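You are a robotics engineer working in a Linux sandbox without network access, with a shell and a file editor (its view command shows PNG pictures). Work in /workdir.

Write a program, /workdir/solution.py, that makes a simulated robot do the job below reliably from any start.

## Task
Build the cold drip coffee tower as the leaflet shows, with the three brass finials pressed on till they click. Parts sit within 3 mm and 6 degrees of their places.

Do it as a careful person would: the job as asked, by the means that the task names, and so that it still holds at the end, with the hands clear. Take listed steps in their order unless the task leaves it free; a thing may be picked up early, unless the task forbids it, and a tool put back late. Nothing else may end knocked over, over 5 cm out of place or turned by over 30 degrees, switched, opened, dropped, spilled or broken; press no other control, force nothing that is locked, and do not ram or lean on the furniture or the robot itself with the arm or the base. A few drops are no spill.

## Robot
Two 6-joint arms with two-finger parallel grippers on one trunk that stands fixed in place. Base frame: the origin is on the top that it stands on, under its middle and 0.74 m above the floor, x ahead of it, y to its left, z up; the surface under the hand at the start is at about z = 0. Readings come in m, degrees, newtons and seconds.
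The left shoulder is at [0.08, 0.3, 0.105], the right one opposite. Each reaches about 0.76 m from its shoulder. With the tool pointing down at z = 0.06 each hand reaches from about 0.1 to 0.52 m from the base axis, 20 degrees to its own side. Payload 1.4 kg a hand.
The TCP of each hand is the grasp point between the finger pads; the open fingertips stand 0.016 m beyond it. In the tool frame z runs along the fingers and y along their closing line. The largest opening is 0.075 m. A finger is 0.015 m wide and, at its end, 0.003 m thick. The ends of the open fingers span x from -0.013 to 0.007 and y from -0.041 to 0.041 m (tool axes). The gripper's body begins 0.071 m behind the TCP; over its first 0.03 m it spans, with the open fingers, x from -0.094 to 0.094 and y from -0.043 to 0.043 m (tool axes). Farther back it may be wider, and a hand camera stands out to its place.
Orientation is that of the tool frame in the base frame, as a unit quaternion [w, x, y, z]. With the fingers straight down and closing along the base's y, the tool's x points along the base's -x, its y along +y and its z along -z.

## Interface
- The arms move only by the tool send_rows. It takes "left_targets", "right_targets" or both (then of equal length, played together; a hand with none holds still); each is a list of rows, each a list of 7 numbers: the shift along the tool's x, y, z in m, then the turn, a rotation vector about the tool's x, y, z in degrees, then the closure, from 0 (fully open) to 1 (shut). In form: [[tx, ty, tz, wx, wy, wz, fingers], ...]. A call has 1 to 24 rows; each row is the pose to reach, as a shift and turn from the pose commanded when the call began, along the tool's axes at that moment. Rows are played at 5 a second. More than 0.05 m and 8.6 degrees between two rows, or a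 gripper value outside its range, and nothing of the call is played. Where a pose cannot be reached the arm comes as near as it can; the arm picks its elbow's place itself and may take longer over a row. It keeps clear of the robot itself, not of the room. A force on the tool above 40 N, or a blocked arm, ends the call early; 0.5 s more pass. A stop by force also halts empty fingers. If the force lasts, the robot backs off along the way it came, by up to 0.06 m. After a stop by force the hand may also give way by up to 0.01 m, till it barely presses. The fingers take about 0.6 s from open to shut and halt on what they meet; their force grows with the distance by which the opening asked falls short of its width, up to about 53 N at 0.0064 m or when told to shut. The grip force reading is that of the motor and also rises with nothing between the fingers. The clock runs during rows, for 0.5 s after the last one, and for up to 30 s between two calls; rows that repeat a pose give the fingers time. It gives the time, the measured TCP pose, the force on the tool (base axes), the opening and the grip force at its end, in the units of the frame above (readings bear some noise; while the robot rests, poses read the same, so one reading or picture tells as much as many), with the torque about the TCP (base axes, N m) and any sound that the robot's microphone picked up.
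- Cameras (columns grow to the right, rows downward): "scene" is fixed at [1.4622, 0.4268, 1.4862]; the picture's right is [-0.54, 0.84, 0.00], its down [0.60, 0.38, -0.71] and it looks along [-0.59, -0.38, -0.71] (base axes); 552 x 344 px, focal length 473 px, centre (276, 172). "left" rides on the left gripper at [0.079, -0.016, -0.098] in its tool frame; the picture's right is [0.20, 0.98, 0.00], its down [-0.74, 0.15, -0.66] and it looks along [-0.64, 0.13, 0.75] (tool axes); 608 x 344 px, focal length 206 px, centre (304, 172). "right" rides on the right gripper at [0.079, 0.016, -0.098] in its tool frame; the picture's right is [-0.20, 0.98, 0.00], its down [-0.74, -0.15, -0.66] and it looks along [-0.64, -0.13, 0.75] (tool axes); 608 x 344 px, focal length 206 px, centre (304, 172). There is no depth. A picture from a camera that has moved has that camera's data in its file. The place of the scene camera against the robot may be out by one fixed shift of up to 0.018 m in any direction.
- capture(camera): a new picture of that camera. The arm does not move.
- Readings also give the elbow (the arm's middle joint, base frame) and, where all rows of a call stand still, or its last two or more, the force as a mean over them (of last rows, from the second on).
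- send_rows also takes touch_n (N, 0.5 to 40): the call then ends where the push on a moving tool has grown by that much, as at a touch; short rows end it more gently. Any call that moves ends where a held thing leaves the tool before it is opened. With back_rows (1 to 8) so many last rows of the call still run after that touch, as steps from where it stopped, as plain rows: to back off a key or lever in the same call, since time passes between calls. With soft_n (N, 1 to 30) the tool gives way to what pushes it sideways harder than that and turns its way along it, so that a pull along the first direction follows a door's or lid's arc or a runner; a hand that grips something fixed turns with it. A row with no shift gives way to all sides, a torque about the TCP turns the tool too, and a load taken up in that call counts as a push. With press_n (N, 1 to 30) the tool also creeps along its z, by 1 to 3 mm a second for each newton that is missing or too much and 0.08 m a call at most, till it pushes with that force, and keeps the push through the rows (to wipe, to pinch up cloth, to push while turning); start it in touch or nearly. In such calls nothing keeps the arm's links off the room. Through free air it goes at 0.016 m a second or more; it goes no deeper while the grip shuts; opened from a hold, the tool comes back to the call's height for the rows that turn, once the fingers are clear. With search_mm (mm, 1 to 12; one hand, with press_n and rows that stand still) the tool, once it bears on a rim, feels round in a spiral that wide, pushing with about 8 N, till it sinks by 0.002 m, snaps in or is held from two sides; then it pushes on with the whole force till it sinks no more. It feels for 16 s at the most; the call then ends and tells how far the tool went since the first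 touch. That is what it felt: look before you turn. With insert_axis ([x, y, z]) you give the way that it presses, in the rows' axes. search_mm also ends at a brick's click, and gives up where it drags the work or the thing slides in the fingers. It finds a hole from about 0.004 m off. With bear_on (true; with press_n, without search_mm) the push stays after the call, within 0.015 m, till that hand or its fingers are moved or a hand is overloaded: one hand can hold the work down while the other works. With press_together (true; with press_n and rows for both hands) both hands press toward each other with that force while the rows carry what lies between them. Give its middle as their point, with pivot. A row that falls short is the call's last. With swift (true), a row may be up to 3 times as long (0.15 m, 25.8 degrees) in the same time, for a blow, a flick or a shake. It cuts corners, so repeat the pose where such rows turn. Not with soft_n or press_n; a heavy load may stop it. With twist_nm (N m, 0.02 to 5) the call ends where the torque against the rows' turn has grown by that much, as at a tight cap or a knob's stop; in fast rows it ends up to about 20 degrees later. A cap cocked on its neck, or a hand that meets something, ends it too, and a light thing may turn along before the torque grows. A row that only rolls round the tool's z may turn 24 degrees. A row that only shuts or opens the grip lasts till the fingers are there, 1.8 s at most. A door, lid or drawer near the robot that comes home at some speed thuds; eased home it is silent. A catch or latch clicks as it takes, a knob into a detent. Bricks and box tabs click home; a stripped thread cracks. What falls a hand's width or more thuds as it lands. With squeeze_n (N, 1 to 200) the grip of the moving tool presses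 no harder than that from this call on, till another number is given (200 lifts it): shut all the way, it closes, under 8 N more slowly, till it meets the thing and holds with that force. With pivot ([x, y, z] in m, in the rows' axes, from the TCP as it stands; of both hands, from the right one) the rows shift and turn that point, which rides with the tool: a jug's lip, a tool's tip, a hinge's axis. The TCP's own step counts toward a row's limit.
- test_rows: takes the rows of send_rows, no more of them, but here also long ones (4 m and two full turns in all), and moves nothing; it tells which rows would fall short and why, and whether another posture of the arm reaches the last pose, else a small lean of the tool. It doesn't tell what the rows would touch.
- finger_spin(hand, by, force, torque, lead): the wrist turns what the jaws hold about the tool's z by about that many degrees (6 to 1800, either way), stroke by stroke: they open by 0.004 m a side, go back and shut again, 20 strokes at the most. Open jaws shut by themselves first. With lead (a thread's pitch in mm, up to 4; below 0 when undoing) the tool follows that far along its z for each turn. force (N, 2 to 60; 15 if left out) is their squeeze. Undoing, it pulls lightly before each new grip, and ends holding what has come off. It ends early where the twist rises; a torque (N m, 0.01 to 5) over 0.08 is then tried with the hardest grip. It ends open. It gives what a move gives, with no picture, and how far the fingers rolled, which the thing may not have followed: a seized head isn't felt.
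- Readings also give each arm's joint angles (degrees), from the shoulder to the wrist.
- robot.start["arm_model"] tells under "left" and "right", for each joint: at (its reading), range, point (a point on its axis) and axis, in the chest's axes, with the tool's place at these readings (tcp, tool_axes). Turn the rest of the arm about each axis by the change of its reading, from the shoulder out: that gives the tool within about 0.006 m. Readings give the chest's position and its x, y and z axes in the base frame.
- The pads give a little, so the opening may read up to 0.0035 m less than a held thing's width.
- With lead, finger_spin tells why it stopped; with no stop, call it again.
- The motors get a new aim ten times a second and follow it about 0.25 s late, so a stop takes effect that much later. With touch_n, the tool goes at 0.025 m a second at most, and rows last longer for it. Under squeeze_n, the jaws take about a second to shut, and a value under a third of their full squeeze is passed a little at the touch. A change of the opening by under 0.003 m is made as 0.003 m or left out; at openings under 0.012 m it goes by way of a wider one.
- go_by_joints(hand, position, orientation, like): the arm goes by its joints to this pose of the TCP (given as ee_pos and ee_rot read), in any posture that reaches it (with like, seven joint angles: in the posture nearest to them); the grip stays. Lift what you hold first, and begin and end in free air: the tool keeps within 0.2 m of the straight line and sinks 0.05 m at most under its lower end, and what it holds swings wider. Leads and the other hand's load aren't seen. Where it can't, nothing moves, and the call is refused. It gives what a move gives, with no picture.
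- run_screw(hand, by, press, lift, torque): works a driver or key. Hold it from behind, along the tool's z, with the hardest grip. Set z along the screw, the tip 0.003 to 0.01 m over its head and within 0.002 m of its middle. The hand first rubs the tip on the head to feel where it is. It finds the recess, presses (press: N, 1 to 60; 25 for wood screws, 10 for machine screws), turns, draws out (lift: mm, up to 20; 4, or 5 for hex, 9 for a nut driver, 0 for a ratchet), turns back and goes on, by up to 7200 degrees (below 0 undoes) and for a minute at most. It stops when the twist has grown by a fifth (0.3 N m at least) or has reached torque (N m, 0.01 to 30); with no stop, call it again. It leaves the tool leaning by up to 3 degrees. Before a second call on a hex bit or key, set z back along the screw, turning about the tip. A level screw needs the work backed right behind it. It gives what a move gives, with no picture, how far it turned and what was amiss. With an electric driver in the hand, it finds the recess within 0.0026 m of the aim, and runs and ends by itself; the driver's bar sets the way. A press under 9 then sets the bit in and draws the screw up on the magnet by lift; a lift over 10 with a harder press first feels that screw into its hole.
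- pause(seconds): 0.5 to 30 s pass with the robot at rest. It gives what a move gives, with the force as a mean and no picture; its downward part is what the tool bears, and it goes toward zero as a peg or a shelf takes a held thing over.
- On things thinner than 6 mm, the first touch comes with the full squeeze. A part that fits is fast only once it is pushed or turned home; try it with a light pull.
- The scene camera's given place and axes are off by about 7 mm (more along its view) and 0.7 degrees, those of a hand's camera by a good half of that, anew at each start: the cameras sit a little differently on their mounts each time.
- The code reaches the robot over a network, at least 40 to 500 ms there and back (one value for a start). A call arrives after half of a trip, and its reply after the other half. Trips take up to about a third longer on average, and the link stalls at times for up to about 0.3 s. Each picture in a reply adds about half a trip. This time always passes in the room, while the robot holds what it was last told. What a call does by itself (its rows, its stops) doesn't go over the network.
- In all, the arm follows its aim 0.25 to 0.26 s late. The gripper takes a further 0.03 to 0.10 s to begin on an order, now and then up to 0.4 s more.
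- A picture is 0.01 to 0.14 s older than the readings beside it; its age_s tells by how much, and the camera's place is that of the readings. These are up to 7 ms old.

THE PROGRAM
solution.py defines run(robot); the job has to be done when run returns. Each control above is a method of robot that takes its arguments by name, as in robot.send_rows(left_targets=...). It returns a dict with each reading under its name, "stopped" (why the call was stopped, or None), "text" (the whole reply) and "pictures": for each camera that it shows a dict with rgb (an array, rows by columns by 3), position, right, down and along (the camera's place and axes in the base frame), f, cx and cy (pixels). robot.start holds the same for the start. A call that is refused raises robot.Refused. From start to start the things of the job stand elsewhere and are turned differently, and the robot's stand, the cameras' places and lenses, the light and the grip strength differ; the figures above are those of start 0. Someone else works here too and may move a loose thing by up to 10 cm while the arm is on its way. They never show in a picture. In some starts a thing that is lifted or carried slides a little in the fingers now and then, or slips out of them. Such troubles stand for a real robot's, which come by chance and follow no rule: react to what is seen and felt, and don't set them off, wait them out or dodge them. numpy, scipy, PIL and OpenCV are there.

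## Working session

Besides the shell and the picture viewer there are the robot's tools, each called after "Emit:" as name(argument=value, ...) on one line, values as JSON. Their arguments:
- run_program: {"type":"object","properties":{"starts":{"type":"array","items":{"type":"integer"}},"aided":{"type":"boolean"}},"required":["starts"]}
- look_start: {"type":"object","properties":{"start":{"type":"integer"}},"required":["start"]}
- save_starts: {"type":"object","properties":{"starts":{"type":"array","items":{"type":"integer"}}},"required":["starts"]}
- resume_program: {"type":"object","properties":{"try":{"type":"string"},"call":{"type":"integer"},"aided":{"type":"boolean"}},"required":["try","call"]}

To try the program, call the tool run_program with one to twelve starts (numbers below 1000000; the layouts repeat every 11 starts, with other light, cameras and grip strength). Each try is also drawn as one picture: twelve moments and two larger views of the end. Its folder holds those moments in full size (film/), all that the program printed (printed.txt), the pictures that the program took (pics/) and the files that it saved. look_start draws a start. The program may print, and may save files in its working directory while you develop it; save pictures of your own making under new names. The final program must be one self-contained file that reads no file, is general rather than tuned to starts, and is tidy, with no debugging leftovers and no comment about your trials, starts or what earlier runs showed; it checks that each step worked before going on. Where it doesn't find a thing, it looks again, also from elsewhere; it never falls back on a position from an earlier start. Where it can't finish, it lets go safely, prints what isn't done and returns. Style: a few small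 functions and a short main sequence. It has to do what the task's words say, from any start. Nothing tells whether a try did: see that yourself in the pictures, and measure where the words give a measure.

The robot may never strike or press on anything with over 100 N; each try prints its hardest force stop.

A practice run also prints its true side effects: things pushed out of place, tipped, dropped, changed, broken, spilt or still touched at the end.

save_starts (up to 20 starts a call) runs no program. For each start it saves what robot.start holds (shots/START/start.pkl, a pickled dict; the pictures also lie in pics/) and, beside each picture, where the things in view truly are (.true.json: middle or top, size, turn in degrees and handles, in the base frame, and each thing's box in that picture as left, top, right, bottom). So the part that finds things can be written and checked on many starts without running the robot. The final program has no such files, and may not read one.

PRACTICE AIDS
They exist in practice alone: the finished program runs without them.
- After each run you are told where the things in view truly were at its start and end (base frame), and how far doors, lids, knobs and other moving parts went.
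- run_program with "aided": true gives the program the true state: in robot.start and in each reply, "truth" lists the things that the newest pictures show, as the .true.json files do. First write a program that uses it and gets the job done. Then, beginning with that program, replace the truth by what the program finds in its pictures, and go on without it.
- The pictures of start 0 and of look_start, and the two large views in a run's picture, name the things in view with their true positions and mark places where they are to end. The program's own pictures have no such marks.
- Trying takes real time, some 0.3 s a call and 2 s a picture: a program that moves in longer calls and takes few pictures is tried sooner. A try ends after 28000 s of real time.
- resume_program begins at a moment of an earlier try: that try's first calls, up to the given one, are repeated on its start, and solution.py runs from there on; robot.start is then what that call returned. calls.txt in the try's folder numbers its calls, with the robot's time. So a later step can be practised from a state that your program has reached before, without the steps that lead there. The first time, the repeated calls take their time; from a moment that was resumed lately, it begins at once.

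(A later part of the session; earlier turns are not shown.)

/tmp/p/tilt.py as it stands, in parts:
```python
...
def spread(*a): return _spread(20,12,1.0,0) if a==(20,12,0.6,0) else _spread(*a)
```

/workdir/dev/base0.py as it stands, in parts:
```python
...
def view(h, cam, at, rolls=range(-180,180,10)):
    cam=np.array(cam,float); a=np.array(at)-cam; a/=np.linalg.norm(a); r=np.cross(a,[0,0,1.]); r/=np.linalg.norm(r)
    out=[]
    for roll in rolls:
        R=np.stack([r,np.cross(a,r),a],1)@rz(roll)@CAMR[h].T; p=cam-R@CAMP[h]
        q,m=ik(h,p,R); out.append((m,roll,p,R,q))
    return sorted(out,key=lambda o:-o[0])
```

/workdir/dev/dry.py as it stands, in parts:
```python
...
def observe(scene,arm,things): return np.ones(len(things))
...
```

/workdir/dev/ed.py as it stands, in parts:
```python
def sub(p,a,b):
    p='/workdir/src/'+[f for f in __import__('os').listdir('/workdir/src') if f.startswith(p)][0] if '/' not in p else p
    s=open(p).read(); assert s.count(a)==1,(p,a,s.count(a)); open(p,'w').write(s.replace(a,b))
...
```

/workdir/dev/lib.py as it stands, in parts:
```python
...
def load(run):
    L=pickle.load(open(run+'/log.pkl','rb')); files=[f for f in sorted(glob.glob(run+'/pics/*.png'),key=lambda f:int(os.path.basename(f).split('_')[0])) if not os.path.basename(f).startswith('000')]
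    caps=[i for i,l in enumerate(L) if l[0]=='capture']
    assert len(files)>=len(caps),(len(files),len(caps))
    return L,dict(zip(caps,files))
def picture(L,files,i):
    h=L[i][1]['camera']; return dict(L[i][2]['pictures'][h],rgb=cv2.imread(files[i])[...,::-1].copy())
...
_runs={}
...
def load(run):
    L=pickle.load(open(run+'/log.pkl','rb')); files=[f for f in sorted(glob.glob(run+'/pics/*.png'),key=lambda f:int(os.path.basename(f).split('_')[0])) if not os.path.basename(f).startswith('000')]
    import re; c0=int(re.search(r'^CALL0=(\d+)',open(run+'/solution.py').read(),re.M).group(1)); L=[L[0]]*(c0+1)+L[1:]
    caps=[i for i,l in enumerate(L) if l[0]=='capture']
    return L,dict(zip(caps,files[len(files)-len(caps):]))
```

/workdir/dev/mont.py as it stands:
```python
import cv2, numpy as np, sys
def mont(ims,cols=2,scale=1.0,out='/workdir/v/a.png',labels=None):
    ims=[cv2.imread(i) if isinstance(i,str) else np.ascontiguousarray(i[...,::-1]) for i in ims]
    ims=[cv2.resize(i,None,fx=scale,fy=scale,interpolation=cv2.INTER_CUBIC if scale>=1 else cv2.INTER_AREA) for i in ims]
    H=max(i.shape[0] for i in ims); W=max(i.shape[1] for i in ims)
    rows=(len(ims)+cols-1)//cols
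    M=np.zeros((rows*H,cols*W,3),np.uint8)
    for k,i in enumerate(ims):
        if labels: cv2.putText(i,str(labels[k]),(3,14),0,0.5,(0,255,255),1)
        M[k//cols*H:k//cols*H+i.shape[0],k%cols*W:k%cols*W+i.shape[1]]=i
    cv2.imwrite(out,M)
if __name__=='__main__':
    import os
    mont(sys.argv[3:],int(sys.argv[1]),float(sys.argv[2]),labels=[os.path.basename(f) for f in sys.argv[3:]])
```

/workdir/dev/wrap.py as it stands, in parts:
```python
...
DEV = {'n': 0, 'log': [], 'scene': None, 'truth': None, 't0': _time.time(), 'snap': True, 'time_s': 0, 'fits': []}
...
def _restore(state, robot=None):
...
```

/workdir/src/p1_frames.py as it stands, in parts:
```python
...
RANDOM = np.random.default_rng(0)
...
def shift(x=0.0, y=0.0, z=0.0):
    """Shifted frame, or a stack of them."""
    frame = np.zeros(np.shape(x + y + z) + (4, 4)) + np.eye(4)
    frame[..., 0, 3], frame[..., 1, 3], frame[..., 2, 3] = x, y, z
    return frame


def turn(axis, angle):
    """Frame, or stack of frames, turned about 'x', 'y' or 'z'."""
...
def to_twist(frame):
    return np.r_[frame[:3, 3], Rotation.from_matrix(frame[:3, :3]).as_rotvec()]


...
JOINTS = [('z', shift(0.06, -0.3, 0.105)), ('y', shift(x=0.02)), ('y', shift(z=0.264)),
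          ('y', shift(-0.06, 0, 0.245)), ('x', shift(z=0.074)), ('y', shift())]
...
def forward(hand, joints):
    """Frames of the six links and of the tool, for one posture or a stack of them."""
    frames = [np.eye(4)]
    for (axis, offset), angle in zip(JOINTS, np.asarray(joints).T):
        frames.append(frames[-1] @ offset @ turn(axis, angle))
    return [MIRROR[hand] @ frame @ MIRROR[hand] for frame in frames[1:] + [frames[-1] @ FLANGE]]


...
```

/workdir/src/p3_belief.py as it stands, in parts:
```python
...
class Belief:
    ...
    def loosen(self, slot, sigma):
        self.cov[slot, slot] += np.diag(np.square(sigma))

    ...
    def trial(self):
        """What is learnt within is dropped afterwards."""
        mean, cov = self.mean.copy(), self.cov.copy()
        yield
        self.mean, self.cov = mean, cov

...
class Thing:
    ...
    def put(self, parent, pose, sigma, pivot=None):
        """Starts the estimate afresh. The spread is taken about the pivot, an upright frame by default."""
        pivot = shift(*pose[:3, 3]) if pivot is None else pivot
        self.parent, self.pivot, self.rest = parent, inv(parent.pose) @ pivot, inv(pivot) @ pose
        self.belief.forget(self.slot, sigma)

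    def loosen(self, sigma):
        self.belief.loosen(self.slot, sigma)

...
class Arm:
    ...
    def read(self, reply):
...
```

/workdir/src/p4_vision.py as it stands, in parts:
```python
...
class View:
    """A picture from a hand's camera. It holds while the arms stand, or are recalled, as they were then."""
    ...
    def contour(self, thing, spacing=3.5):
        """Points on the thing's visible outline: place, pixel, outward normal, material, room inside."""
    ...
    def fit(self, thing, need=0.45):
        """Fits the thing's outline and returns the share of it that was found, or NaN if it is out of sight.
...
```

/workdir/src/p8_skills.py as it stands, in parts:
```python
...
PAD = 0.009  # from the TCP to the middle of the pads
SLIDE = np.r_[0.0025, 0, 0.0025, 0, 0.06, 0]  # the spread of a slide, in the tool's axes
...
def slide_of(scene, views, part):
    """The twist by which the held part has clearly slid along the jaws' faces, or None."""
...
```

```bash
cd /workdir; cat dev/go.py dev/wrap.py dev/s2.py dev/lib.py dev/dry.py dev/rep.py dev/ed.py; cat /tmp/q12.py
```

```text
"""python3 dev/go.py LAST [run step]: builds solution.py for the truth-started test, optionally resumed"""
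import sys,glob,base64,zlib,os
os.chdir('/workdir'); last=int(sys.argv[1]); res,call='',0
if len(sys.argv)>2:
    f=glob.glob(f'runs/{sys.argv[2]}/snap/step{int(sys.argv[3]):02d}_*.pkl')[0]; call=int(f.split('_')[-1][:-4])
    res=base64.b64encode(zlib.compress(open(f,'rb').read())).decode(); print('resume',sys.argv[2],'call',call)
open('/tmp/cfg.py','w').write(f'LAST={last}\nCALL0={call}\nRESUME={res!r}\nDROPS={os.environ.get("DROPS","{}")}\n')
os.system('dev/mk.sh /tmp/cfg.py dev/s2.py '+os.environ.get('EXTRA',''))


# ======== development wrapper
import pickle as _pickle, time as _time, os as _os, traceback as _tb, sys as _sys
np.set_printoptions(precision=4, suppress=True, linewidth=200)
DEV = {'n': 0, 'log': [], 'scene': None, 'truth': None, 't0': _time.time(), 'snap': True, 'time_s': 0, 'fits': []}
class _Proxy:
    def __init__(s, robot):
        s.robot, s.start, s.Refused = robot, robot.start, robot.Refused
        DEV['truth'] = robot.start.get('truth'); DEV['log'].append(('start', {}, robot.start))
    def __getattr__(s, name):
        def call(**kw):
            r = getattr(s.robot, name)(**kw); DEV['n'] += 1
            DEV['time_s'] = r.get('time_s', DEV['time_s'])
            if r.get('truth'): DEV['truth'] = r['truth']
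            q = dict(r); q['pictures'] = {c: {k: v for k, v in p.items() if k != 'rgb'} for c, p in (r.get('pictures') or {}).items()}
            DEV['log'].append((name, kw, q))
            if r.get('stopped'): say('STOPPED', r['stopped'])
            for line in r.get('text', '').split('\n'):
                if 'heard' in line or 'short' in line: say('TEXT', line)
            return r
        return call
def say(*a):
    with open('say.txt', 'a') as f: print(f"[{DEV['n']} {DEV['time_s']:.0f}s {_time.time()-DEV['t0']:.0f}r]", *a, file=f)
def _state(scene):
    own = [t for a in scene.arms.values() for t in (a.camera, a.fingers)]
    objs = [scene.belief] + list(scene.arms.values()) + own + scene.things + [scene.mast.camera, scene.mast]
    ref = lambda v: ('@', objs.index(v)) if isinstance(v, (Thing, Arm, Belief, Mast)) else v
    dump = lambda o: {k: ref(v) for k, v in o.__dict__.items() if k not in ('shape', 'cached', 'robot', 'reply', 'arms', 'things')}
    return [dump(o) for o in objs + [scene]]
def _restore(state, robot=None):
    scene = Scene.__new__(Scene)
    objs = [Belief.__new__(Belief)] + [Arm.__new__(Arm) for _ in range(2)] + [Thing.__new__(Thing) for _ in range(len(state) - 4)]
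    mast = 'mast' in state[-1]
    if mast: objs[-1] = Mast.__new__(Mast)
    for o, d in zip(objs + [scene], state):
        o.__dict__.update({k: objs[v[1]] if isinstance(v, tuple) and len(v) == 2 and isinstance(v[0], str) and v[0] == '@' else v for k, v in d.items()})
    if mast: objs = objs[:-2]
    for t in objs[3:]: t.shape = SHAPES.get(t.kind); t.__dict__.setdefault('hints', [])
    scene.__dict__.setdefault('site', None)
    for a in objs[1:3]: a.cached = (None, None); a.fingers.shape = jaws(round(a.opening, 4)); a.reply = {a.hand + '_joint angles': np.insert(a.joints, 2, 0), a.hand + '_opening': a.opening}
    scene.robot, scene.arms, scene.things = robot, {a.hand: a for a in objs[1:3]}, objs[7:]
    scene.belief.cov = scene.belief.cov.astype(float); scene.__dict__.setdefault('clicks', 0); scene.__dict__.setdefault('knocks', 0)
    return scene
def snapshot(scene, name):
    _os.makedirs('snap', exist_ok=True); _pickle.dump(_state(scene), open(f'snap/{name}.pkl', 'wb'))
_look = look
def look(scene, arm):
    view = _look(scene, arm); DEV['scene'] = scene
    if DEV['snap']: snapshot(scene, f"{DEV['n']:03d}_{arm.hand}")
    return view
def truths():
    T = DEV['truth'] or []; return T['things'] if isinstance(T, dict) else T
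def finish():
    _pickle.dump(DEV['log'], open('log.pkl', 'wb')); print('cpu', round(_time.process_time()), 'real', round(_time.time() - DEV['t0']))
_run,_send=run,send
class _Enough(Exception): pass
def dev_step(scene,i,step):
    snapshot(scene,f"step{i:02d}_{DEV['n']}"); DEV['step']=step.name
    if i>=LAST: raise _Enough()
    say('STEP',step.name)
def send(scene,arm,commands):
    rows=DROPS.get(DEV.get('step'))
    if rows and arm.load and len(commands)>=12:
        del DROPS[DEV['step']]; say('FORCED DROP'); part=arm.load
        _send(scene,arm,commands[:rows]); part.lose(); arm.load=None
        set_jaws(scene,arm,arm.opening+0.008); set_jaws(scene,arm,0); raise Trouble('forced drop')
    return _send(scene,arm,commands)
def run(robot):
    robot=_Proxy(robot)
    try:
        if RESUME:
            import base64,zlib; scene=_restore(_pickle.loads(zlib.decompress(base64.b64decode(RESUME))),robot); DEV['n']=CALL0
            print('undone',assemble(scene))
            for arm in scene.arms.values(): park(scene,arm)
        else: _run(robot)
    except _Enough: print('enough')
    except Exception as e: say(_tb.format_exc()); print('CRASH',repr(e)[:200])
    finally: robot.capture(camera='scene'); finish()
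import sys, os, glob, pickle, time
sys.path.insert(0,'/workdir/dev'); os.chdir('/workdir')
for _f in sorted(glob.glob('/workdir/src/p*.py')): exec(compile(open(_f).read(),_f,'exec'))
np.set_printoptions(precision=4,suppress=True,linewidth=200)
from mont import mont
def overlay(view,things,S=2,crop=None,gamma=0.8,marks=True):
    im=cv2.resize((255*(view.picture['rgb']/255.)**gamma).astype(np.uint8),None,fx=S,fy=S,interpolation=cv2.INTER_CUBIC)
    for t in things:
        if not t.parent: continue
        P,uv,n,m,room=view.contour(t)
        if not len(P): continue
        off,b=view.edges(uv,n,m,room,1.5)
        for p,o,bb in zip(uv,off,b):
            c=(0,255,0) if abs(o)<0.8 and bb>0.35 else (255,0,0)
            cv2.circle(im,tuple((((p+0.5)*S-0.5)*16).astype(int).tolist()),int(16*(0.6 if S<3 else 1)),c,-1,cv2.LINE_AA,4)
    if crop is not None: x0,y0,x1,y1=[int(v*S) for v in crop]; im=im[max(y0,0):y1,max(x0,0):x1]
    return im
KIND={'tower base':'base','tower shelf':'shelf','drip dish':'drip dish','small carafe':'carafe','white funnel':'funnel','pale post':'pale post','dark post':'dark post','coffee cylinder':'coffee cylinder','steel filter':'filter','red spreader':'spreader','water globe':'globe','globe lid':'lid','drip needle':'needle','brass finial':'finial'}
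def truth_pose(t):
    k=KIND.get(t['name'])
    if k is None: return None,None
    c=np.array(t['centre']); T=shift(c[0],c[1],t['foot_top_z'][0])
    if k in('base','shelf'): T=T@turn('z',t['yaw']+90)@shift(x=-0.01675)
    return k,T
def tlist(r):
    T=r['truth']; return T['things'] if isinstance(T,dict) else T
def replay(run):
    """yields (index, merged reply, hand, picture) for captures; calls on_read for moves"""
    L=pickle.load(open(run+'/log.pkl','rb')); return L
exec(open('/workdir/dev/wrap.py').read()); look=_look
class Still:
    def __init__(s,start): s.start=start
def load(run):
    L=pickle.load(open(run+'/log.pkl','rb')); files=[f for f in sorted(glob.glob(run+'/pics/*.png'),key=lambda f:int(os.path.basename(f).split('_')[0])) if not os.path.basename(f).startswith('000')]
    caps=[i for i,l in enumerate(L) if l[0]=='capture']
    assert len(files)>=len(caps),(len(files),len(caps))
    return L,dict(zip(caps,files))
def picture(L,files,i):
    h=L[i][1]['camera']; return dict(L[i][2]['pictures'][h],rgb=cv2.imread(files[i])[...,::-1].copy())
def views(run,scene=None):
    L,files=load(run); sc=scene or Scene(Still(L[0][2]))
    for h,a in sc.arms.items(): View(sc,a,L[0][2]['pictures'][h]).fit(a.fingers)
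    yield sc
    for i,(name,kw,r) in enumerate(L):
        if i and 'right_ee_pos' in r:
            for a in sc.arms.values(): a.read(r)
        if name=='capture': yield View(sc,sc.arms[kw['camera']],picture(L,files,i))
def all_truth(run):
    L=pickle.load(open(run+'/log.pkl','rb')); T={}
    for _,_,r in L:
        if r.get('truth'):
            for t in tlist(r): T.setdefault((t['name'],tuple(t['centre'])),t)
    return list(T.values())
_runs={}
def snap(run,i):
    if run not in _runs: _runs[run]=load(run)
    L,files=_runs[run]; h=L[i][1]['camera']; sc=_restore(pickle.load(open(f'{run}/snap/{i:03d}_{h}.pkl','rb')))
    return View(sc,sc.arms[h],picture(L,files,i))

state_of,restored=_state,_restore
def load(run):
    L=pickle.load(open(run+'/log.pkl','rb')); files=[f for f in sorted(glob.glob(run+'/pics/*.png'),key=lambda f:int(os.path.basename(f).split('_')[0])) if not os.path.basename(f).startswith('000')]
    import re; c0=int(re.search(r'^CALL0=(\d+)',open(run+'/solution.py').read(),re.M).group(1)); L=[L[0]]*(c0+1)+L[1:]
    caps=[i for i,l in enumerate(L) if l[0]=='capture']
    return L,dict(zip(caps,files[len(files)-len(caps):]))
"""dry run of the planning with a perfect robot: [FALL=1] python3 dev/dry.py layouts..."""
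exec(open('/workdir/dev/lib.py').read())
def send(scene,arm,commands,**o):
    arm.command=np.array(commands[-1]); assert np.isfinite(arm.command).all()
    w=GRIPS[CUR[0]].width*MM if arm.hand=='right' else 0
    arm.read({arm.hand+'_joint angles':np.insert(arm.command,2,0),arm.hand+'_opening':max(w,(1-arm.closure)*0.075),'right_ft_force':0})
    scene.clicks+=1
    return {'text':'click','right_ft_force':0,'stopped':None}
def observe(scene,arm,things): return np.ones(len(things))
CUR=['base']; LOG=[]
def say(*a):
    if a[0]=='choose': LOG.append('t%d %.2f/%.2f'%tuple(a[2]))
    if a[0]=='pressing': LOG.append('P t%d F%.0f e%.2f'%tuple(a[1]))
    if a[0]=='drag': LOG.append(f'drag {a[1]:.2f} {norm(a[3][:3])*1000:.0f}mm')
    if a[0]=='TROUBLE': LOG.append(f'!{a[2]}')
    if a[0]=='free place': LOG.append(f'free {a[1]} {a[2]:.2f}')
    if a[0]=='dragged': CUR[0]='drip dish'
_drag=drag
def drag(*a): CUR[0]='base'; _drag(*a)
class R: Refused=KeyError
def test(s):
    global print,RANDOM
    sc=restored(pickle.load(open(f'/tmp/fnd/{s}.pkl','rb')),R); out=[]; print=lambda *a:None; RANDOM=np.random.default_rng(s+int(os.environ.get('SEED',0)))
    for a in sc.arms.values(): a.command=a.joints; a.closure=0.84*(a.hand=='left'); a.way=np.zeros(6)
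    t0=time.time()
    for step in STEPS:
        CUR[0]=step.kind; LOG.clear(); t1=time.time(); tag=''
        if os.environ.get('FALL') and step.kind in ('carafe','pale post','coffee cylinder','dark post','finial','globe','needle') and step.name[-1] not in '2':
            p=[t for t in sc.every(step.kind) if not t.built][0]; rest=min(rests(p.kind),key=lambda r:abs(lean(r)-90))
            while True:
                P=shift(*RANDOM.uniform((0.1,-0.7),(0.5,0.1)))@turn('z',RANDOM.uniform(0,360))@rest
                if sc.gap(p,P)>0.005: break
            p.put(sc.belief,P,spread(1,0,0,1)); p.hints=[P]; tag=f'FALLEN {p.middle[:2].round(2)}'
        ok=persist(sc,step.name,4,build,step)
        if ok and step.kind=='finial': persist(sc,step.name,1,press_home,[t for t in sc.things if t.built==step.name][0])
        if tag or not os.environ.get('FALL') or not ok: out.append(f'{step.name:16s} {time.time()-t1:3.0f}s {tag} '+' '.join(dict.fromkeys(LOG))+('' if ok else ' FAIL'))
        if not ok:
            if not tag: break
            seat=seat_for(sc,step); p.put(seat.holder,seat.pose,spread(1,1,1,1)); p.built=step.name; sc.arms['right'].load=None
    return f'== {s} {time.time()-t0:.0f}s\n'+('\n' if os.environ.get('FALL') else ' | ').join(' '.join(o.split()) for o in out)
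if __name__=='__main__':
    import multiprocessing as mp
    with mp.Pool(2) as p:
        for r in p.imap(test,[int(a) for a in sys.argv[1:]]): print(r,flush=True)
"""replays the looks from 'lifted' to the last 'near' with the present code: python3 dev/rep.py runs,.. kinds,.. [patch files]"""
exec(open('/workdir/dev/lib.py').read())
import re
def say(*a): pass
HOVER=spread(2.5,3.5,2.5,1.5); SLIDE=0
def case(a):
    run,name,c0,tags,patch=a
    if patch: exec(open(patch).read(),globals())
    L,files=load(run); step=[s for s in STEPS if s.name==name][0]
    sc=_restore(pickle.load(open(f'{run}/snap/{c0:03d}_right.pkl','rb'))); R=sc.arms['right']; part=R.load
    holder=[t for t in sc.things if t.built==step.on][0]; seat=Seat(holder,step); at=[c0-1]
    def look(scene,arm):
        while True:
            at[0]+=1; n,kw,r=L[at[0]]
            if n=='capture': assert kw['camera']==arm.hand; return View(scene,arm,picture(L,files,at[0]))
            for e in sc.arms.values(): e.read(r)
    globals()['look']=look
    def advance():
        while L[at[0]+1][0]!='capture':
            at[0]+=1
            for e in sc.arms.values(): e.read(L[at[0]][2])
    observe(sc,R,[part]); shs=[]
    for c,tag in tags:
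        advance()
        if tag=='hover': part.loosen(HOVER); sc.belief.mean[part.slot]+=SLIDE
        inspect(sc,part,seat,tag)
    tr=[truth_pose(t) for i in (c-1,c) for t in tlist(L[i][2])]
    def near(t):
        c=[P for k,P in tr if k==t.kind and norm(P[:3,3]-t.pose[:3,3])<0.025]
        return c[0] if c else None
    P,H=near(part),near(holder)
    if P is None or H is None: return None
    if holder.kind in SYMMETRY: H=min(H@spins(holder.kind),key=lambda h:norm(h[:3,:3]-holder.pose[:3,:3]))
    true=(P[:3,3]-(H@seat.offset)[:3,3])*1000
    mid=carry(part.pose,np.array([[0,0,part.shape.middle[2]]]))[0]-[0,0,part.shape.middle[2]] if part.kind!='shelf' else part.pose[:3,3]
    h=np.degrees(np.arctan2(R.pose[1,2],R.pose[0,2]))
    return part.kind,turn('z',-h)[:3,:3]@((mid-seat.pose[:3,3])*1000-true),run[5:],c
if __name__=='__main__':
  import multiprocessing as mp
  for patch in sys.argv[3:] or ['']:
    cases=[]
    for run in sorted(r for a in sys.argv[1].split(',') for r in glob.glob('runs/'+a+'*')):
        if not os.path.exists(run+'/log.pkl') or run.endswith('022_start27'): continue
        for blk in open(run+'/say.txt').read().split('STEP ')[1:]:
            name=blk.split('\n')[0]
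            if not any(k in name for k in sys.argv[2].split(',')): continue
            seq=[(int(c),t) for c,t in re.findall(r'\[(\d+) \d+s \d+r\] (lifted|hover2|hover|near|down) ',blk)]; t=[s[1] for s in seq]
            if 'down' in t and t.count('lifted')==1: cases.append((run,name,seq[0][0],seq[1:t.index('down')],patch if patch!='-' else ''))
    out=collections.defaultdict(list); t0=time.time()
    with mp.Pool(2) as p:
        for r in p.imap(case,cases):
            if r: out[r[0]].append(r[1])
    print('==',patch,round(time.time()-t0),'s')
    for k,v in out.items():
        E=np.array(v); h=norm(E[:,:2],axis=1); print(f'{k:16s}',len(E),'mean',E.mean(0).round(1),'sd',E.std(0).round(1),'level rms %.2f max %.1f'%(np.sqrt((h**2).mean()),h.max()))
def sub(p,a,b):
    p='/workdir/src/'+[f for f in __import__('os').listdir('/workdir/src') if f.startswith(p)][0] if '/' not in p else p
    s=open(p).read(); assert s.count(a)==1,(p,a,s.count(a)); open(p,'w').write(s.replace(a,b))
def cut(p,a,b,new):
    """replaces from a up to (not including) b; b None = to the end"""
    p='/workdir/src/'+[f for f in __import__('os').listdir('/workdir/src') if f.startswith(p)][0] if '/' not in p else p
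    s=open(p).read(); assert s.count(a)==1,(p,a,s.count(a)); i=s.index(a); j=len(s) if b is None else s.index(b,i+1); open(p,'w').write(s[:i]+new+s[j:])
exec(open('/workdir/dev/lib.py').read())
import re
for run in sorted(glob.glob('runs/02[124]*')):
    if not os.path.exists(run+'/log.pkl'): continue
    T=open(run+'/say.txt').read(); out=[]; allv=[]
    for blk in T.split('STEP ')[1:]:
        name=blk.split('\n')[0]; seq=[(int(c),t) for c,t in re.findall(r'\[(\d+) \d+s \d+r\] (lifted|hover2|hover|near|down) ',blk)]; t=[s[1] for s in seq]
        if 'down' not in t or 'lifted' not in t: continue
        k=t.index('down'); j=max(n for n in range(k) if t[n]=='lifted')
        try: a,b=[_restore(pickle.load(open(glob.glob(f'{run}/snap/{c:03d}_*.pkl')[0],'rb'))) for c in (seq[j][0],seq[k][0]-1)]
        except Exception as e: continue
        f=lambda s:inv(s.arms['right'].pose@shift(z=PAD))@s.arms['right'].load.pose
        if not a.arms['right'].load or not b.arms['right'].load: continue
        d=to_twist(f(b)@inv(f(a))); d=np.r_[d[:3]*1000,np.degrees(d[3:])]; allv.append(d)
        if abs(d[4])>4.5 or norm(d[:3])>4.5: out.append(f"{name} {d.round().astype(int)} op {1000*(b.arms['right'].opening-a.arms['right'].opening):.1f}")
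    print(run[5:],len(allv),'slip' if 'slipped' in T else '','; '.join(out))
```

```bash
cd /workdir; export OMP_NUM_THREADS=1 OPENBLAS_NUM_THREADS=1; python3 - <<'E'
exec(open('/workdir/dev/ed.py').read())
sub('dev/dry.py',"def observe(scene,arm,things): return np.ones(len(things))","def observe(scene,things,hands=('right',),need=0): DEV['shares']=np.ones((len(hands),len(things))); return np.ones(len(things))")
E
time python3 dev/dry.py 0 1 2 3 4 5 6 7 8
```

```text
multiprocessing.pool.RemoteTraceback: 
"""
Traceback (most recent call last):
  File "/workdir/dev/dry.py", line 34, in test
    ok=persist(sc,step.name,4,build,step)
  File "/workdir/src/p9_main.py", line 113, in persist
    action(scene, *arguments)
    ~~~~~~^^^^^^^^^^^^^^^^^^^
  File "/workdir/src/p9_main.py", line 100, in build
    make_room(scene, seat)
    ~~~~~~~~~^^^^^^^^^^^^^
  File "/workdir/src/p9_main.py", line 82, in make_room
    drag(scene, base, goal)
    ~~~~^^^^^^^^^^^^^^^^^^^
  File "/workdir/dev/dry.py", line 19, in drag
    def drag(*a): CUR[0]='base'; _drag(*a)
                                 ~~~~~^^^^
  File "/workdir/src/p9_main.py", line 61, in drag
    ease = space.ease(np.array([[shift(z=z) @ pose @ hold for pose in (start, goal) for z in (0, 0.025)]]))[0]
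           ~~~~~~~~~~^^^^^^^^^^^^^^^^^^^^^^^^^^^^^^^^^^^^^^^^^^^^^^^^^^^^^^^^^^^^^^^^^^^^^^^^^^^^^^^^^^^^^^
  File "/workdir/src/p5_scene.py", line 87, in ease
    ease = np.fmin(self.arm.headroom(joints).min(-1) / 2.5, (overhang(joints) - 0.02) / 0.06).min(1)
                   ~~~~~~~~~~~~~~~~~^^^^^^^^
  File "/workdir/src/p3_belief.py", line 167, in headroom
    return np.nan_to_num(np.min(room, axis=0), nan=-90)
                         ~~~~~~^^^^^^^^^^^^^^
ValueError: setting an array element with a sequence. The requested array has an inhomogeneous shape after 1 dimensions. The detected shape was (4,) + inhomogeneous part.
"""

The above exception was the direct cause of the following exception:

Traceback (most recent call last):
  File "/workdir/dev/dry.py", line 44, in <module>
    for r in p.imap(test,[int(a) for a in sys.argv[1:]]): print(r,flush=True)
             ~~~~~~^^^^^^^^^^^^^^^^^^^^^^^^^^^^^^^^^^^^^
ValueError: setting an array element with a sequence. The requested array has an inhomogeneous shape after 1 dimensions. The detected shape was (4,) + inhomogeneous part.

real	0m3.823s
user	0m4.780s
sys	0m1.758s
```

```bash
cd /workdir; export OMP_NUM_THREADS=1 OPENBLAS_NUM_THREADS=1; python3 - <<'E'
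exec(open('/workdir/dev/ed.py').read())
sub('p1',"zip(JOINTS, np.asarray(joints).T)","zip(JOINTS, np.moveaxis(joints, -1, 0))")
E
time python3 dev/dry.py 0 1 2 3 4 5 6 7 8
```

```text
== 0 56s
drip dish 4s drag 1.30 5mm t10 1.19/1.20 | carafe 1s t20 1.20/1.20 | funnel 2s t20 1.20/1.20 | pale post 1 2s t25 0.81/1.10 | pale post 2 3s t25 0.81/1.11 | pale post 3 2s t40 1.12/1.04 | lower shelf 3s t25 1.14/1.02 | coffee cylinder 1s t35 1.20/1.14 | filter 1s t36 1.19/1.06 | spreader 2s t35 1.19/1.15 | dark post 1 4s t35 0.96/1.04 | dark post 2 4s t35 1.09/0.97 | dark post 3 3s t50 1.16/1.00 | upper shelf 3s t40 1.14/1.06 | finial 1 3s t54 0.99/1.02 P t55 F27 e1.02 | finial 2 7s t54 0.79/0.97 P t50 F30 e0.79 | finial 3 6s t48 0.42/0.94 P t65 F25 e0.48 | globe 2s t54 1.06/1.09 | lid 2s t50 1.19/0.99 | needle 2s t80 1.19/0.62
== 1 36s
drip dish 4s drag 1.25 38mm t10 1.20/1.20 | carafe 1s t20 1.20/1.20 | funnel 1s t20 1.20/1.20 | pale post 1 2s t25 0.77/1.10 | pale post 2 1s t25 0.76/1.11 | pale post 3 1s t25 0.97/1.09 | lower shelf 2s t25 1.04/1.12 | coffee cylinder 1s t35 1.19/1.17 | filter 1s t40 1.19/1.14 | spreader 2s t35 1.19/1.17 | dark post 1 2s t35 1.00/1.04 | dark post 2 1s t35 1.00/0.97 | dark post 3 2s t35 1.04/0.79 | upper shelf 2s t43 0.99/1.03 | finial 1 3s t54 1.04/0.96 P t60 F27 e0.74 | finial 2 3s t54 1.05/0.96 P t50 F29 e0.79 | finial 3 2s t48 0.90/0.56 P t55 F19 e0.21 | globe 1s t54 1.14/0.85 | lid 2s t50 1.20/0.84 | needle 2s t85 1.19/0.22
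== 2 34s
drip dish 3s t10 1.09/1.20 | carafe 1s t20 1.19/1.19 | funnel 2s t10 1.08/1.19 | pale post 1 2s t25 0.77/1.06 | pale post 2 2s t25 0.76/1.11 | pale post 3 2s t25 0.98/1.18 | lower shelf 2s t25 1.08/1.14 | coffee cylinder 1s t35 1.19/1.19 | filter 1s t40 1.20/1.19 | spreader 2s t35 1.19/1.19 | dark post 1 2s t35 1.01/0.98 | dark post 2 1s t35 1.01/0.98 | dark post 3 1s t35 1.04/1.05 | upper shelf 1s t40 1.11/1.07 | finial 1 3s t54 1.05/1.01 P t50 F27 e1.02 | finial 2 3s t54 1.05/1.03 P t50 F28 e0.86 | finial 3 2s t48 0.91/1.00 P t65 F25 e0.72 | globe 2s t58 1.19/0.83 | lid 2s t50 1.19/0.75 | needle 2s t80 1.19/0.66
== 3 35s
drip dish 3s drag 1.30 45mm t10 1.20/1.19 | carafe 1s t20 1.19/1.20 | funnel 1s t20 1.19/1.20 | pale post 1 1s t25 0.81/1.07 | pale post 2 1s t25 0.80/1.11 | pale post 3 2s t25 0.97/1.14 | lower shelf 2s t25 1.12/1.13 | coffee cylinder 1s t35 1.20/1.20 | filter 1s t40 1.19/1.17 | spreader 2s t35 1.02/1.20 | dark post 1 2s t35 1.03/0.98 | dark post 2 1s t35 1.09/0.97 | dark post 3 2s t35 1.11/1.05 | upper shelf 2s t43 1.10/1.05 | finial 1 3s t54 0.99/1.00 P t50 F26 e0.74 | finial 2 2s t48 1.01/1.02 P t50 F26 e1.02 | finial 3 2s t48 0.06/1.01 P t65 F24 e0.68 | globe 1s t58 1.19/0.83 | lid 2s t50 1.12/0.77 | needle 2s t80 1.20/0.66
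== 4 37s
drip dish 3s drag 1.30 35mm t10 1.19/1.19 | carafe 1s t20 1.20/1.20 | funnel 2s t20 1.17/1.20 | pale post 1 2s t32 0.61/1.08 | pale post 2 2s t32 0.62/1.11 | pale post 3 3s t32 0.95/1.14 | lower shelf 2s t25 1.12/1.15 | coffee cylinder 1s t35 1.20/1.20 | filter 1s t40 1.19/1.20 | spreader 1s t35 1.19/1.20 | dark post 1 2s t35 0.90/1.02 | dark post 2 1s t35 1.03/0.99 | dark post 3 1s t35 1.06/1.05 | upper shelf 2s t35 1.11/1.08 | finial 1 3s t54 1.11/1.02 P t50 F26 e1.02 | finial 2 3s t54 1.10/0.99 P t50 F31 e0.79 | finial 3 2s t54 1.20/0.96 P t65 F24 e0.78 | globe 1s t58 1.19/1.16 | lid 2s t50 1.19/1.10 | needle 2s t80 1.19/0.66
== 5 40s
drip dish 3s drag 1.30 45mm t10 1.19/1.20 | carafe 1s t20 1.20/1.20 | funnel 7s t10 0.71/1.20 | pale post 1 2s t25 0.77/1.07 | pale post 2 2s t25 0.76/1.11 | pale post 3 3s t25 0.98/1.10 | lower shelf 2s t25 1.16/1.13 | coffee cylinder 1s t35 1.19/1.19 | filter 1s t40 1.19/1.19 | spreader 1s t45 0.81/1.18 | dark post 1 1s t35 0.99/0.97 | dark post 2 1s t35 1.01/0.97 | dark post 3 2s t35 1.04/0.84 | upper shelf 1s t40 1.18/1.06 | finial 1 3s t54 1.04/0.99 P t50 F29 e0.85 | finial 2 2s t54 1.05/1.02 P t50 F28 e1.02 | finial 3 2s t48 0.91/0.64 P t60 F20 e0.11 | globe 2s t58 1.20/0.79 | lid 2s t50 0.98/0.95 | needle 2s t80 1.19/0.63
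== 6 36s
drip dish 3s t10 1.15/1.19 | carafe 1s t20 1.19/1.20 | funnel 1s t20 1.19/1.20 | pale post 1 1s t25 0.78/1.07 | pale post 2 1s t25 0.77/1.11 | pale post 3 2s t25 0.98/1.19 | lower shelf 1s t25 1.13/1.14 | coffee cylinder 1s t35 1.19/1.19 | filter 1s t40 1.19/1.19 | spreader 1s t35 1.08/1.19 | dark post 1 2s t35 0.99/0.98 | dark post 2 1s t35 1.06/0.98 | dark post 3 1s t35 1.11/1.06 | upper shelf 1s t40 1.10/1.06 | finial 1 3s t54 1.02/1.01 P t50 F29 e0.85 | finial 2 3s t54 1.02/1.03 P t50 F30 e1.03 | finial 3 3s t48 0.89/1.01 P t60 F23 e0.74 | globe 3s t58 1.19/0.83 | lid 1s t50 1.19/1.09 | needle 2s t80 1.18/0.66
== 7 41s
drip dish 3s drag 1.24 5mm t10 1.16/1.20 | carafe 1s t20 1.20/1.19 | funnel 2s t20 1.20/1.19 | pale post 1 2s t25 0.77/1.10 | pale post 2 1s t25 0.76/1.11 | pale post 3 2s t25 0.98/1.10 | lower shelf 2s t25 0.68/1.14 | coffee cylinder 1s t35 1.13/1.19 | filter 1s t40 1.19/1.19 | spreader 2s t35 1.20/1.19 | dark post 1 2s t35 1.01/1.04 | dark post 2 1s t35 1.02/0.98 | dark post 3 1s t35 1.04/1.04 | upper shelf 2s t43 0.73/1.06 | finial 1 2s t54 1.05/1.02 P t55 F25 e1.02 | finial 2 3s t54 1.06/0.98 P t50 F28 e0.79 | finial 3 2s t48 0.91/1.01 P t65 F25 e0.78 | globe 6s t58 0.53/0.80 | lid 2s t50 1.17/0.71 | needle 2s t80 1.19/0.65
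== 8 36s
drip dish 3s drag 1.30 45mm t10 1.19/1.19 | carafe 1s t20 1.20/1.19 | funnel 2s t20 1.06/1.19 | pale post 1 2s t25 0.80/1.07 | pale post 2 1s t25 0.80/1.11 | pale post 3 3s t25 0.96/1.15 | lower shelf 1s t25 1.14/1.14 | coffee cylinder 1s t35 1.19/1.19 | filter 1s t40 1.19/1.19 | spreader 2s t35 1.04/1.19 | dark post 1 2s t35 1.04/0.98 | dark post 2 2s t35 1.09/0.98 | dark post 3 1s t35 1.11/1.04 | upper shelf 2s t40 1.11/1.06 | finial 1 3s t54 0.98/1.01 P t50 F29 e0.85 | finial 2 2s t48 1.00/1.03 P t50 F30 e1.03 | finial 3 3s t48 0.06/1.01 P t65 F23 e0.67 | globe 1s t54 1.19/1.09 | lid 2s t50 1.15/1.09 | needle 2s t80 1.19/0.66
real	3m0.361s
user	5m38.970s
sys	0m8.735s
```

```bash
cd /workdir; export OMP_NUM_THREADS=1 OPENBLAS_NUM_THREADS=1; cat > dev/slid.py <<'E'
"""slide detection on logged looks: python3 dev/slid.py runs angle tags"""
exec(open('/workdir/dev/lib.py').read())
import re
SAID=[]
def say(*a): SAID.append(a)
def case(a):
    run,c,tag,ang=a; L,files=_runs.setdefault(run,None) or load(run); _runs[run]=L,files
    first=c if tag=='lifted' else c-1
    h=L[first][1]['camera']; sc=_restore(pickle.load(open(f'{run}/snap/{first:03d}_{h}.pkl','rb'))); R=sc.arms['right']; part=R.load
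    if not part: return None
    pad=R.pose@shift(z=PAD)
    if ang or abs(part.pivot[:3,:3]-np.eye(3)).max()>1e-3:
        pose=pad@shift(*RANDOM.normal(0,0.0015,3)*[1,0,1]*bool(ang))@turn('y',ang*RANDOM.choice([-1,1]))@inv(pad)@part.pose
        true=part.pose; s=2.5 if tag=='hover' else 1.5 if tag=='lifted' else 0.8
        part.put(R.fingers,pose,spread(s,s,s,s),pad)
    else: true=part.pose
    vs=[View(sc,sc.arms[L[i][1]['camera']],picture(L,files,i)) for i in range(first,c+1)]
    for v in vs:
        for arm in dict.fromkeys([v.arm,R]): v.fit(arm.fingers)
    SAID.clear(); t0=time.time(); s=slide_of(sc,vs,part)
    if s is not None: sc.belief.mean[part.slot]+=s
    d=to_twist(inv(pad)@part.pose@inv(true)@pad)
    return run[5:],c,tag,part.kind,s is not None,np.degrees(d[4]),norm(d[:3])*1000,[x[1:] for x in SAID],time.time()-t0
if __name__=='__main__':
    import multiprocessing as mp
    ang=float(sys.argv[2]); cases=[]
    for run in sorted(r for a in sys.argv[1].split(',') for r in glob.glob('runs/'+a+'*')):
        if os.path.exists(run+'/log.pkl'):
            cases+=[(run,int(c),t,ang) for c,t in re.findall(r'\[(\d+) \d+s \d+r\] (%s) '%sys.argv[3].replace(',','|'),open(run+'/say.txt').read())]
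    with mp.Pool(2) as p: out=[r for r in p.imap(case,cases,4) if r]
    print(len(out),'mean time %.2f'%np.mean([r[-1] for r in out]),'searched',sum(bool(r[7]) for r in out))
    if not ang:
        for r in out:
            if r[4]: print(r[:4],round(r[5],1),round(r[6],1),r[7])
    else:
        by=collections.defaultdict(list)
        for r in out: by[r[3],r[2]].append(r)
        for k,v in sorted(by.items()): print(k,len(v),'found',sum(r[4] for r in v),'rest',np.round([r[5] for r in v]).astype(int)[:16])
E
time python3 dev/slid.py 024 0 lifted,hover,near,down
```

```text
862 mean time 0.27 searched 437
('024_start13', 174, 'lifted', 'pale post') 20.0 6.7 [(array([0.49, 0.53, 0.51, 0.49, 0.59, 0.48, 0.72]), np.float64(20.0))]
('024_start23', 417, 'lifted', 'dark post') 2.9 6.0 [(array([0.57, 0.62, 0.76, 0.64, 0.78, 0.41, 0.3 ]), np.float64(2.9))]
('024_start25', 539, 'near', 'finial') -7.5 1.1 [(array([0.57, 0.73, 0.67, 0.67, 0.6 , 0.47, 0.54]), np.float64(-7.7))]
('024_start25', 590, 'near', 'finial') -6.6 3.1 [(array([0.71, 0.87, 0.64, 0.74, 0.66, 0.56, 0.57]), np.float64(-6.8))]
('024_start25', 646, 'near', 'finial') -0.8 1.4 [(array([0.38, 0.65, 0.53, 0.48, 0.62, 0.38, 0.48]), np.float64(-0.6))]
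('024_start25', 733, 'hover', 'lid') -0.1 2.5 [(array([0.58, 0.78, 0.79, 0.37, 0.51, 0.45, 0.46]), np.float64(-0.2))]
('024_start26', 191, 'lifted', 'pale post') 24.2 2.8 [(array([0.43, 0.48, 0.65, 0.37, 0.64, 0.42, 0.68]), np.float64(24.2))]
('024_start26', 603, 'near', 'finial') 16.5 0.7 [(array([0.63, 0.61, 0.76, 0.6 , 0.8 , 0.6 , 0.56]), np.float64(16.3))]
('024_start27', 198, 'lifted', 'pale post') 24.1 4.6 [(array([0.52, 0.58, 0.52, 0.46, 0.52, 0.37, 0.69]), np.float64(24.1))]
('024_start27', 499, 'hover', 'shelf') -14.3 5.2 [(array([0.31, 0.84, 0.31, 0.84, 0.32, 0.83, 0.26]), np.float64(-14.3))]
('024_start27', 641, 'near', 'finial') -6.6 6.0 [(array([0.45, 0.61, 0.49, 0.62, 0.45, 0.42, 0.49]), np.float64(-6.6))]
('024_start27', 646, 'near', 'finial') -9.5 9.0 [(array([0.44, 0.69, 0.66, 0.61, 0.63, 0.56, 0.57]), np.float64(-9.3))]
('024_start27', 649, 'down', 'finial') -6.9 7.9 [(array([0.47, 0.81, 0.59, 0.78, 0.73, 0.59, 0.59]), np.float64(-6.8))]
('024_start27', 657, 'near', 'finial') -6.6 8.6 [(array([0.52, 0.91, 0.7 , 0.62, 0.67, 0.7 , 0.79]), np.float64(-6.5))]
('024_start27', 662, 'near', 'finial') 5.2 8.5 [(array([0.56, 0.62, 0.75, 0.72, 0.6 , 0.66, 0.53]), np.float64(5.4))]
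('024_start27', 665, 'near', 'finial') -7.2 8.9 [(array([0.51, 0.79, 0.61, 0.74, 0.66, 0.76, 0.62]), np.float64(-7.2))]
('024_start27', 668, 'down', 'finial') 5.0 8.2 [(array([0.39, 0.59, 0.62, 0.56, 0.49, 0.56, 0.34]), np.float64(5.1))]
('024_start28', 136, 'lifted', 'funnel') -18.4 3.4 [(array([0.25, 0.59, 0.26, 0.66, 0.25, 0.64, 0.15]), np.float64(-18.4))]
('024_start28', 359, 'near', 'spreader') 3.3 2.3 [(array([0.63, 0.65, 0.8 , 0.63, 0.8 , 0.48, 0.47]), np.float64(3.4))]
('024_start29', 179, 'lifted', 'pale post') 8.3 3.4 [(array([0.59, 0.55, 0.82, 0.52, 0.81, 0.5 , 0.78]), np.float64(8.3))]
('024_start29', 233, 'lifted', 'pale post') 20.3 4.8 [(array([0.38, 0.41, 0.45, 0.4 , 0.5 , 0.35, 0.6 ]), np.float64(20.3))]
('024_start29', 644, 'near', 'finial') 26.2 1.6 [(array([0.53, 0.6 , 0.51, 0.59, 0.51, 0.39, 0.69]), np.float64(26.0))]
('024_start29', 664, 'down', 'finial') -2.5 2.6 [(array([0.52, 0.69, 0.59, 0.6 , 0.56, 0.42, 0.53]), np.float64(-2.6))]
('024_start29', 789, 'near', 'finial') -7.8 9.6 [(array([0.44, 0.58, 0.43, 0.83, 0.37, 0.49, 0.48]), np.float64(-7.8))]
('024_start29', 794, 'near', 'finial') -18.4 7.6 [(array([0.55, 0.51, 0.48, 0.48, 0.57, 0.72, 0.44]), np.float64(-18.5))]
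('024_start29', 797, 'down', 'finial') 23.5 4.1 [(array([0.38, 0.62, 0.54, 0.62, 0.54, 0.45, 0.64]), np.float64(23.4))]
('024_start29', 877, 'lifted', 'finial') 4.1 8.3 [(array([0.32, 0.94, 1.  , 0.83, 0.65, 0.77, 0.97]), np.float64(4.1))]
('024_start30', 681, 'hover', 'lid') -0.7 2.7 [(array([0.59, 0.56, 0.81, 0.54, 0.51, 0.33, 0.49]), np.float64(-0.6))]
real	2m48.055s
user	5m21.576s
sys	0m8.410s
```

```bash
cd /workdir; export OMP_NUM_THREADS=1 OPENBLAS_NUM_THREADS=1; cat > /tmp/raw.py <<'E'
exec(open('/workdir/dev/slid.py').read().split("if __name__")[0])
def slide_of(scene, views, part):
    trials, before = [], scene.belief.mean[part.slot].copy()
    for angle in (0, -8, 8, -17, 17, -26, 26):
        with scene.belief.trial():
            scene.belief.mean[part.slot][4] += np.radians(angle)
            part.loosen(SLIDE * bool(angle))
            shares = [view.fit(part, need=0.3) for view in views]
            trials.append((shares,[len(v.contour(part)[0]) for v in views], scene.belief.mean[part.slot] - before, part.pose))
    say('raw',trials,scene.arms['right'].pose)
    return None
if __name__=='__main__':
    import multiprocessing as mp
    for ang in (0,18):
        cases=[]
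        for run in sorted(glob.glob('runs/024*')):
            if os.path.exists(run+'/log.pkl'):
                cases+=[(run,int(c),t,ang) for c,t in re.findall(r'\[(\d+) \d+s \d+r\] (lifted|hover|near) ',open(run+'/say.txt').read())]
        if ang: cases=[c for c in cases if c[2]!='near' or c[1]%3==0]
        with mp.Pool(2) as p: out=[r for r in p.imap(case,cases,4) if r]
        pickle.dump(out,open(f'/tmp/raw{ang}.pkl','wb')); print(ang,len(out),flush=True)
E
time python3 /tmp/raw.py
```

```text
0 649
18 427
real	6m2.572s
user	11m28.336s
sys	0m24.184s
```

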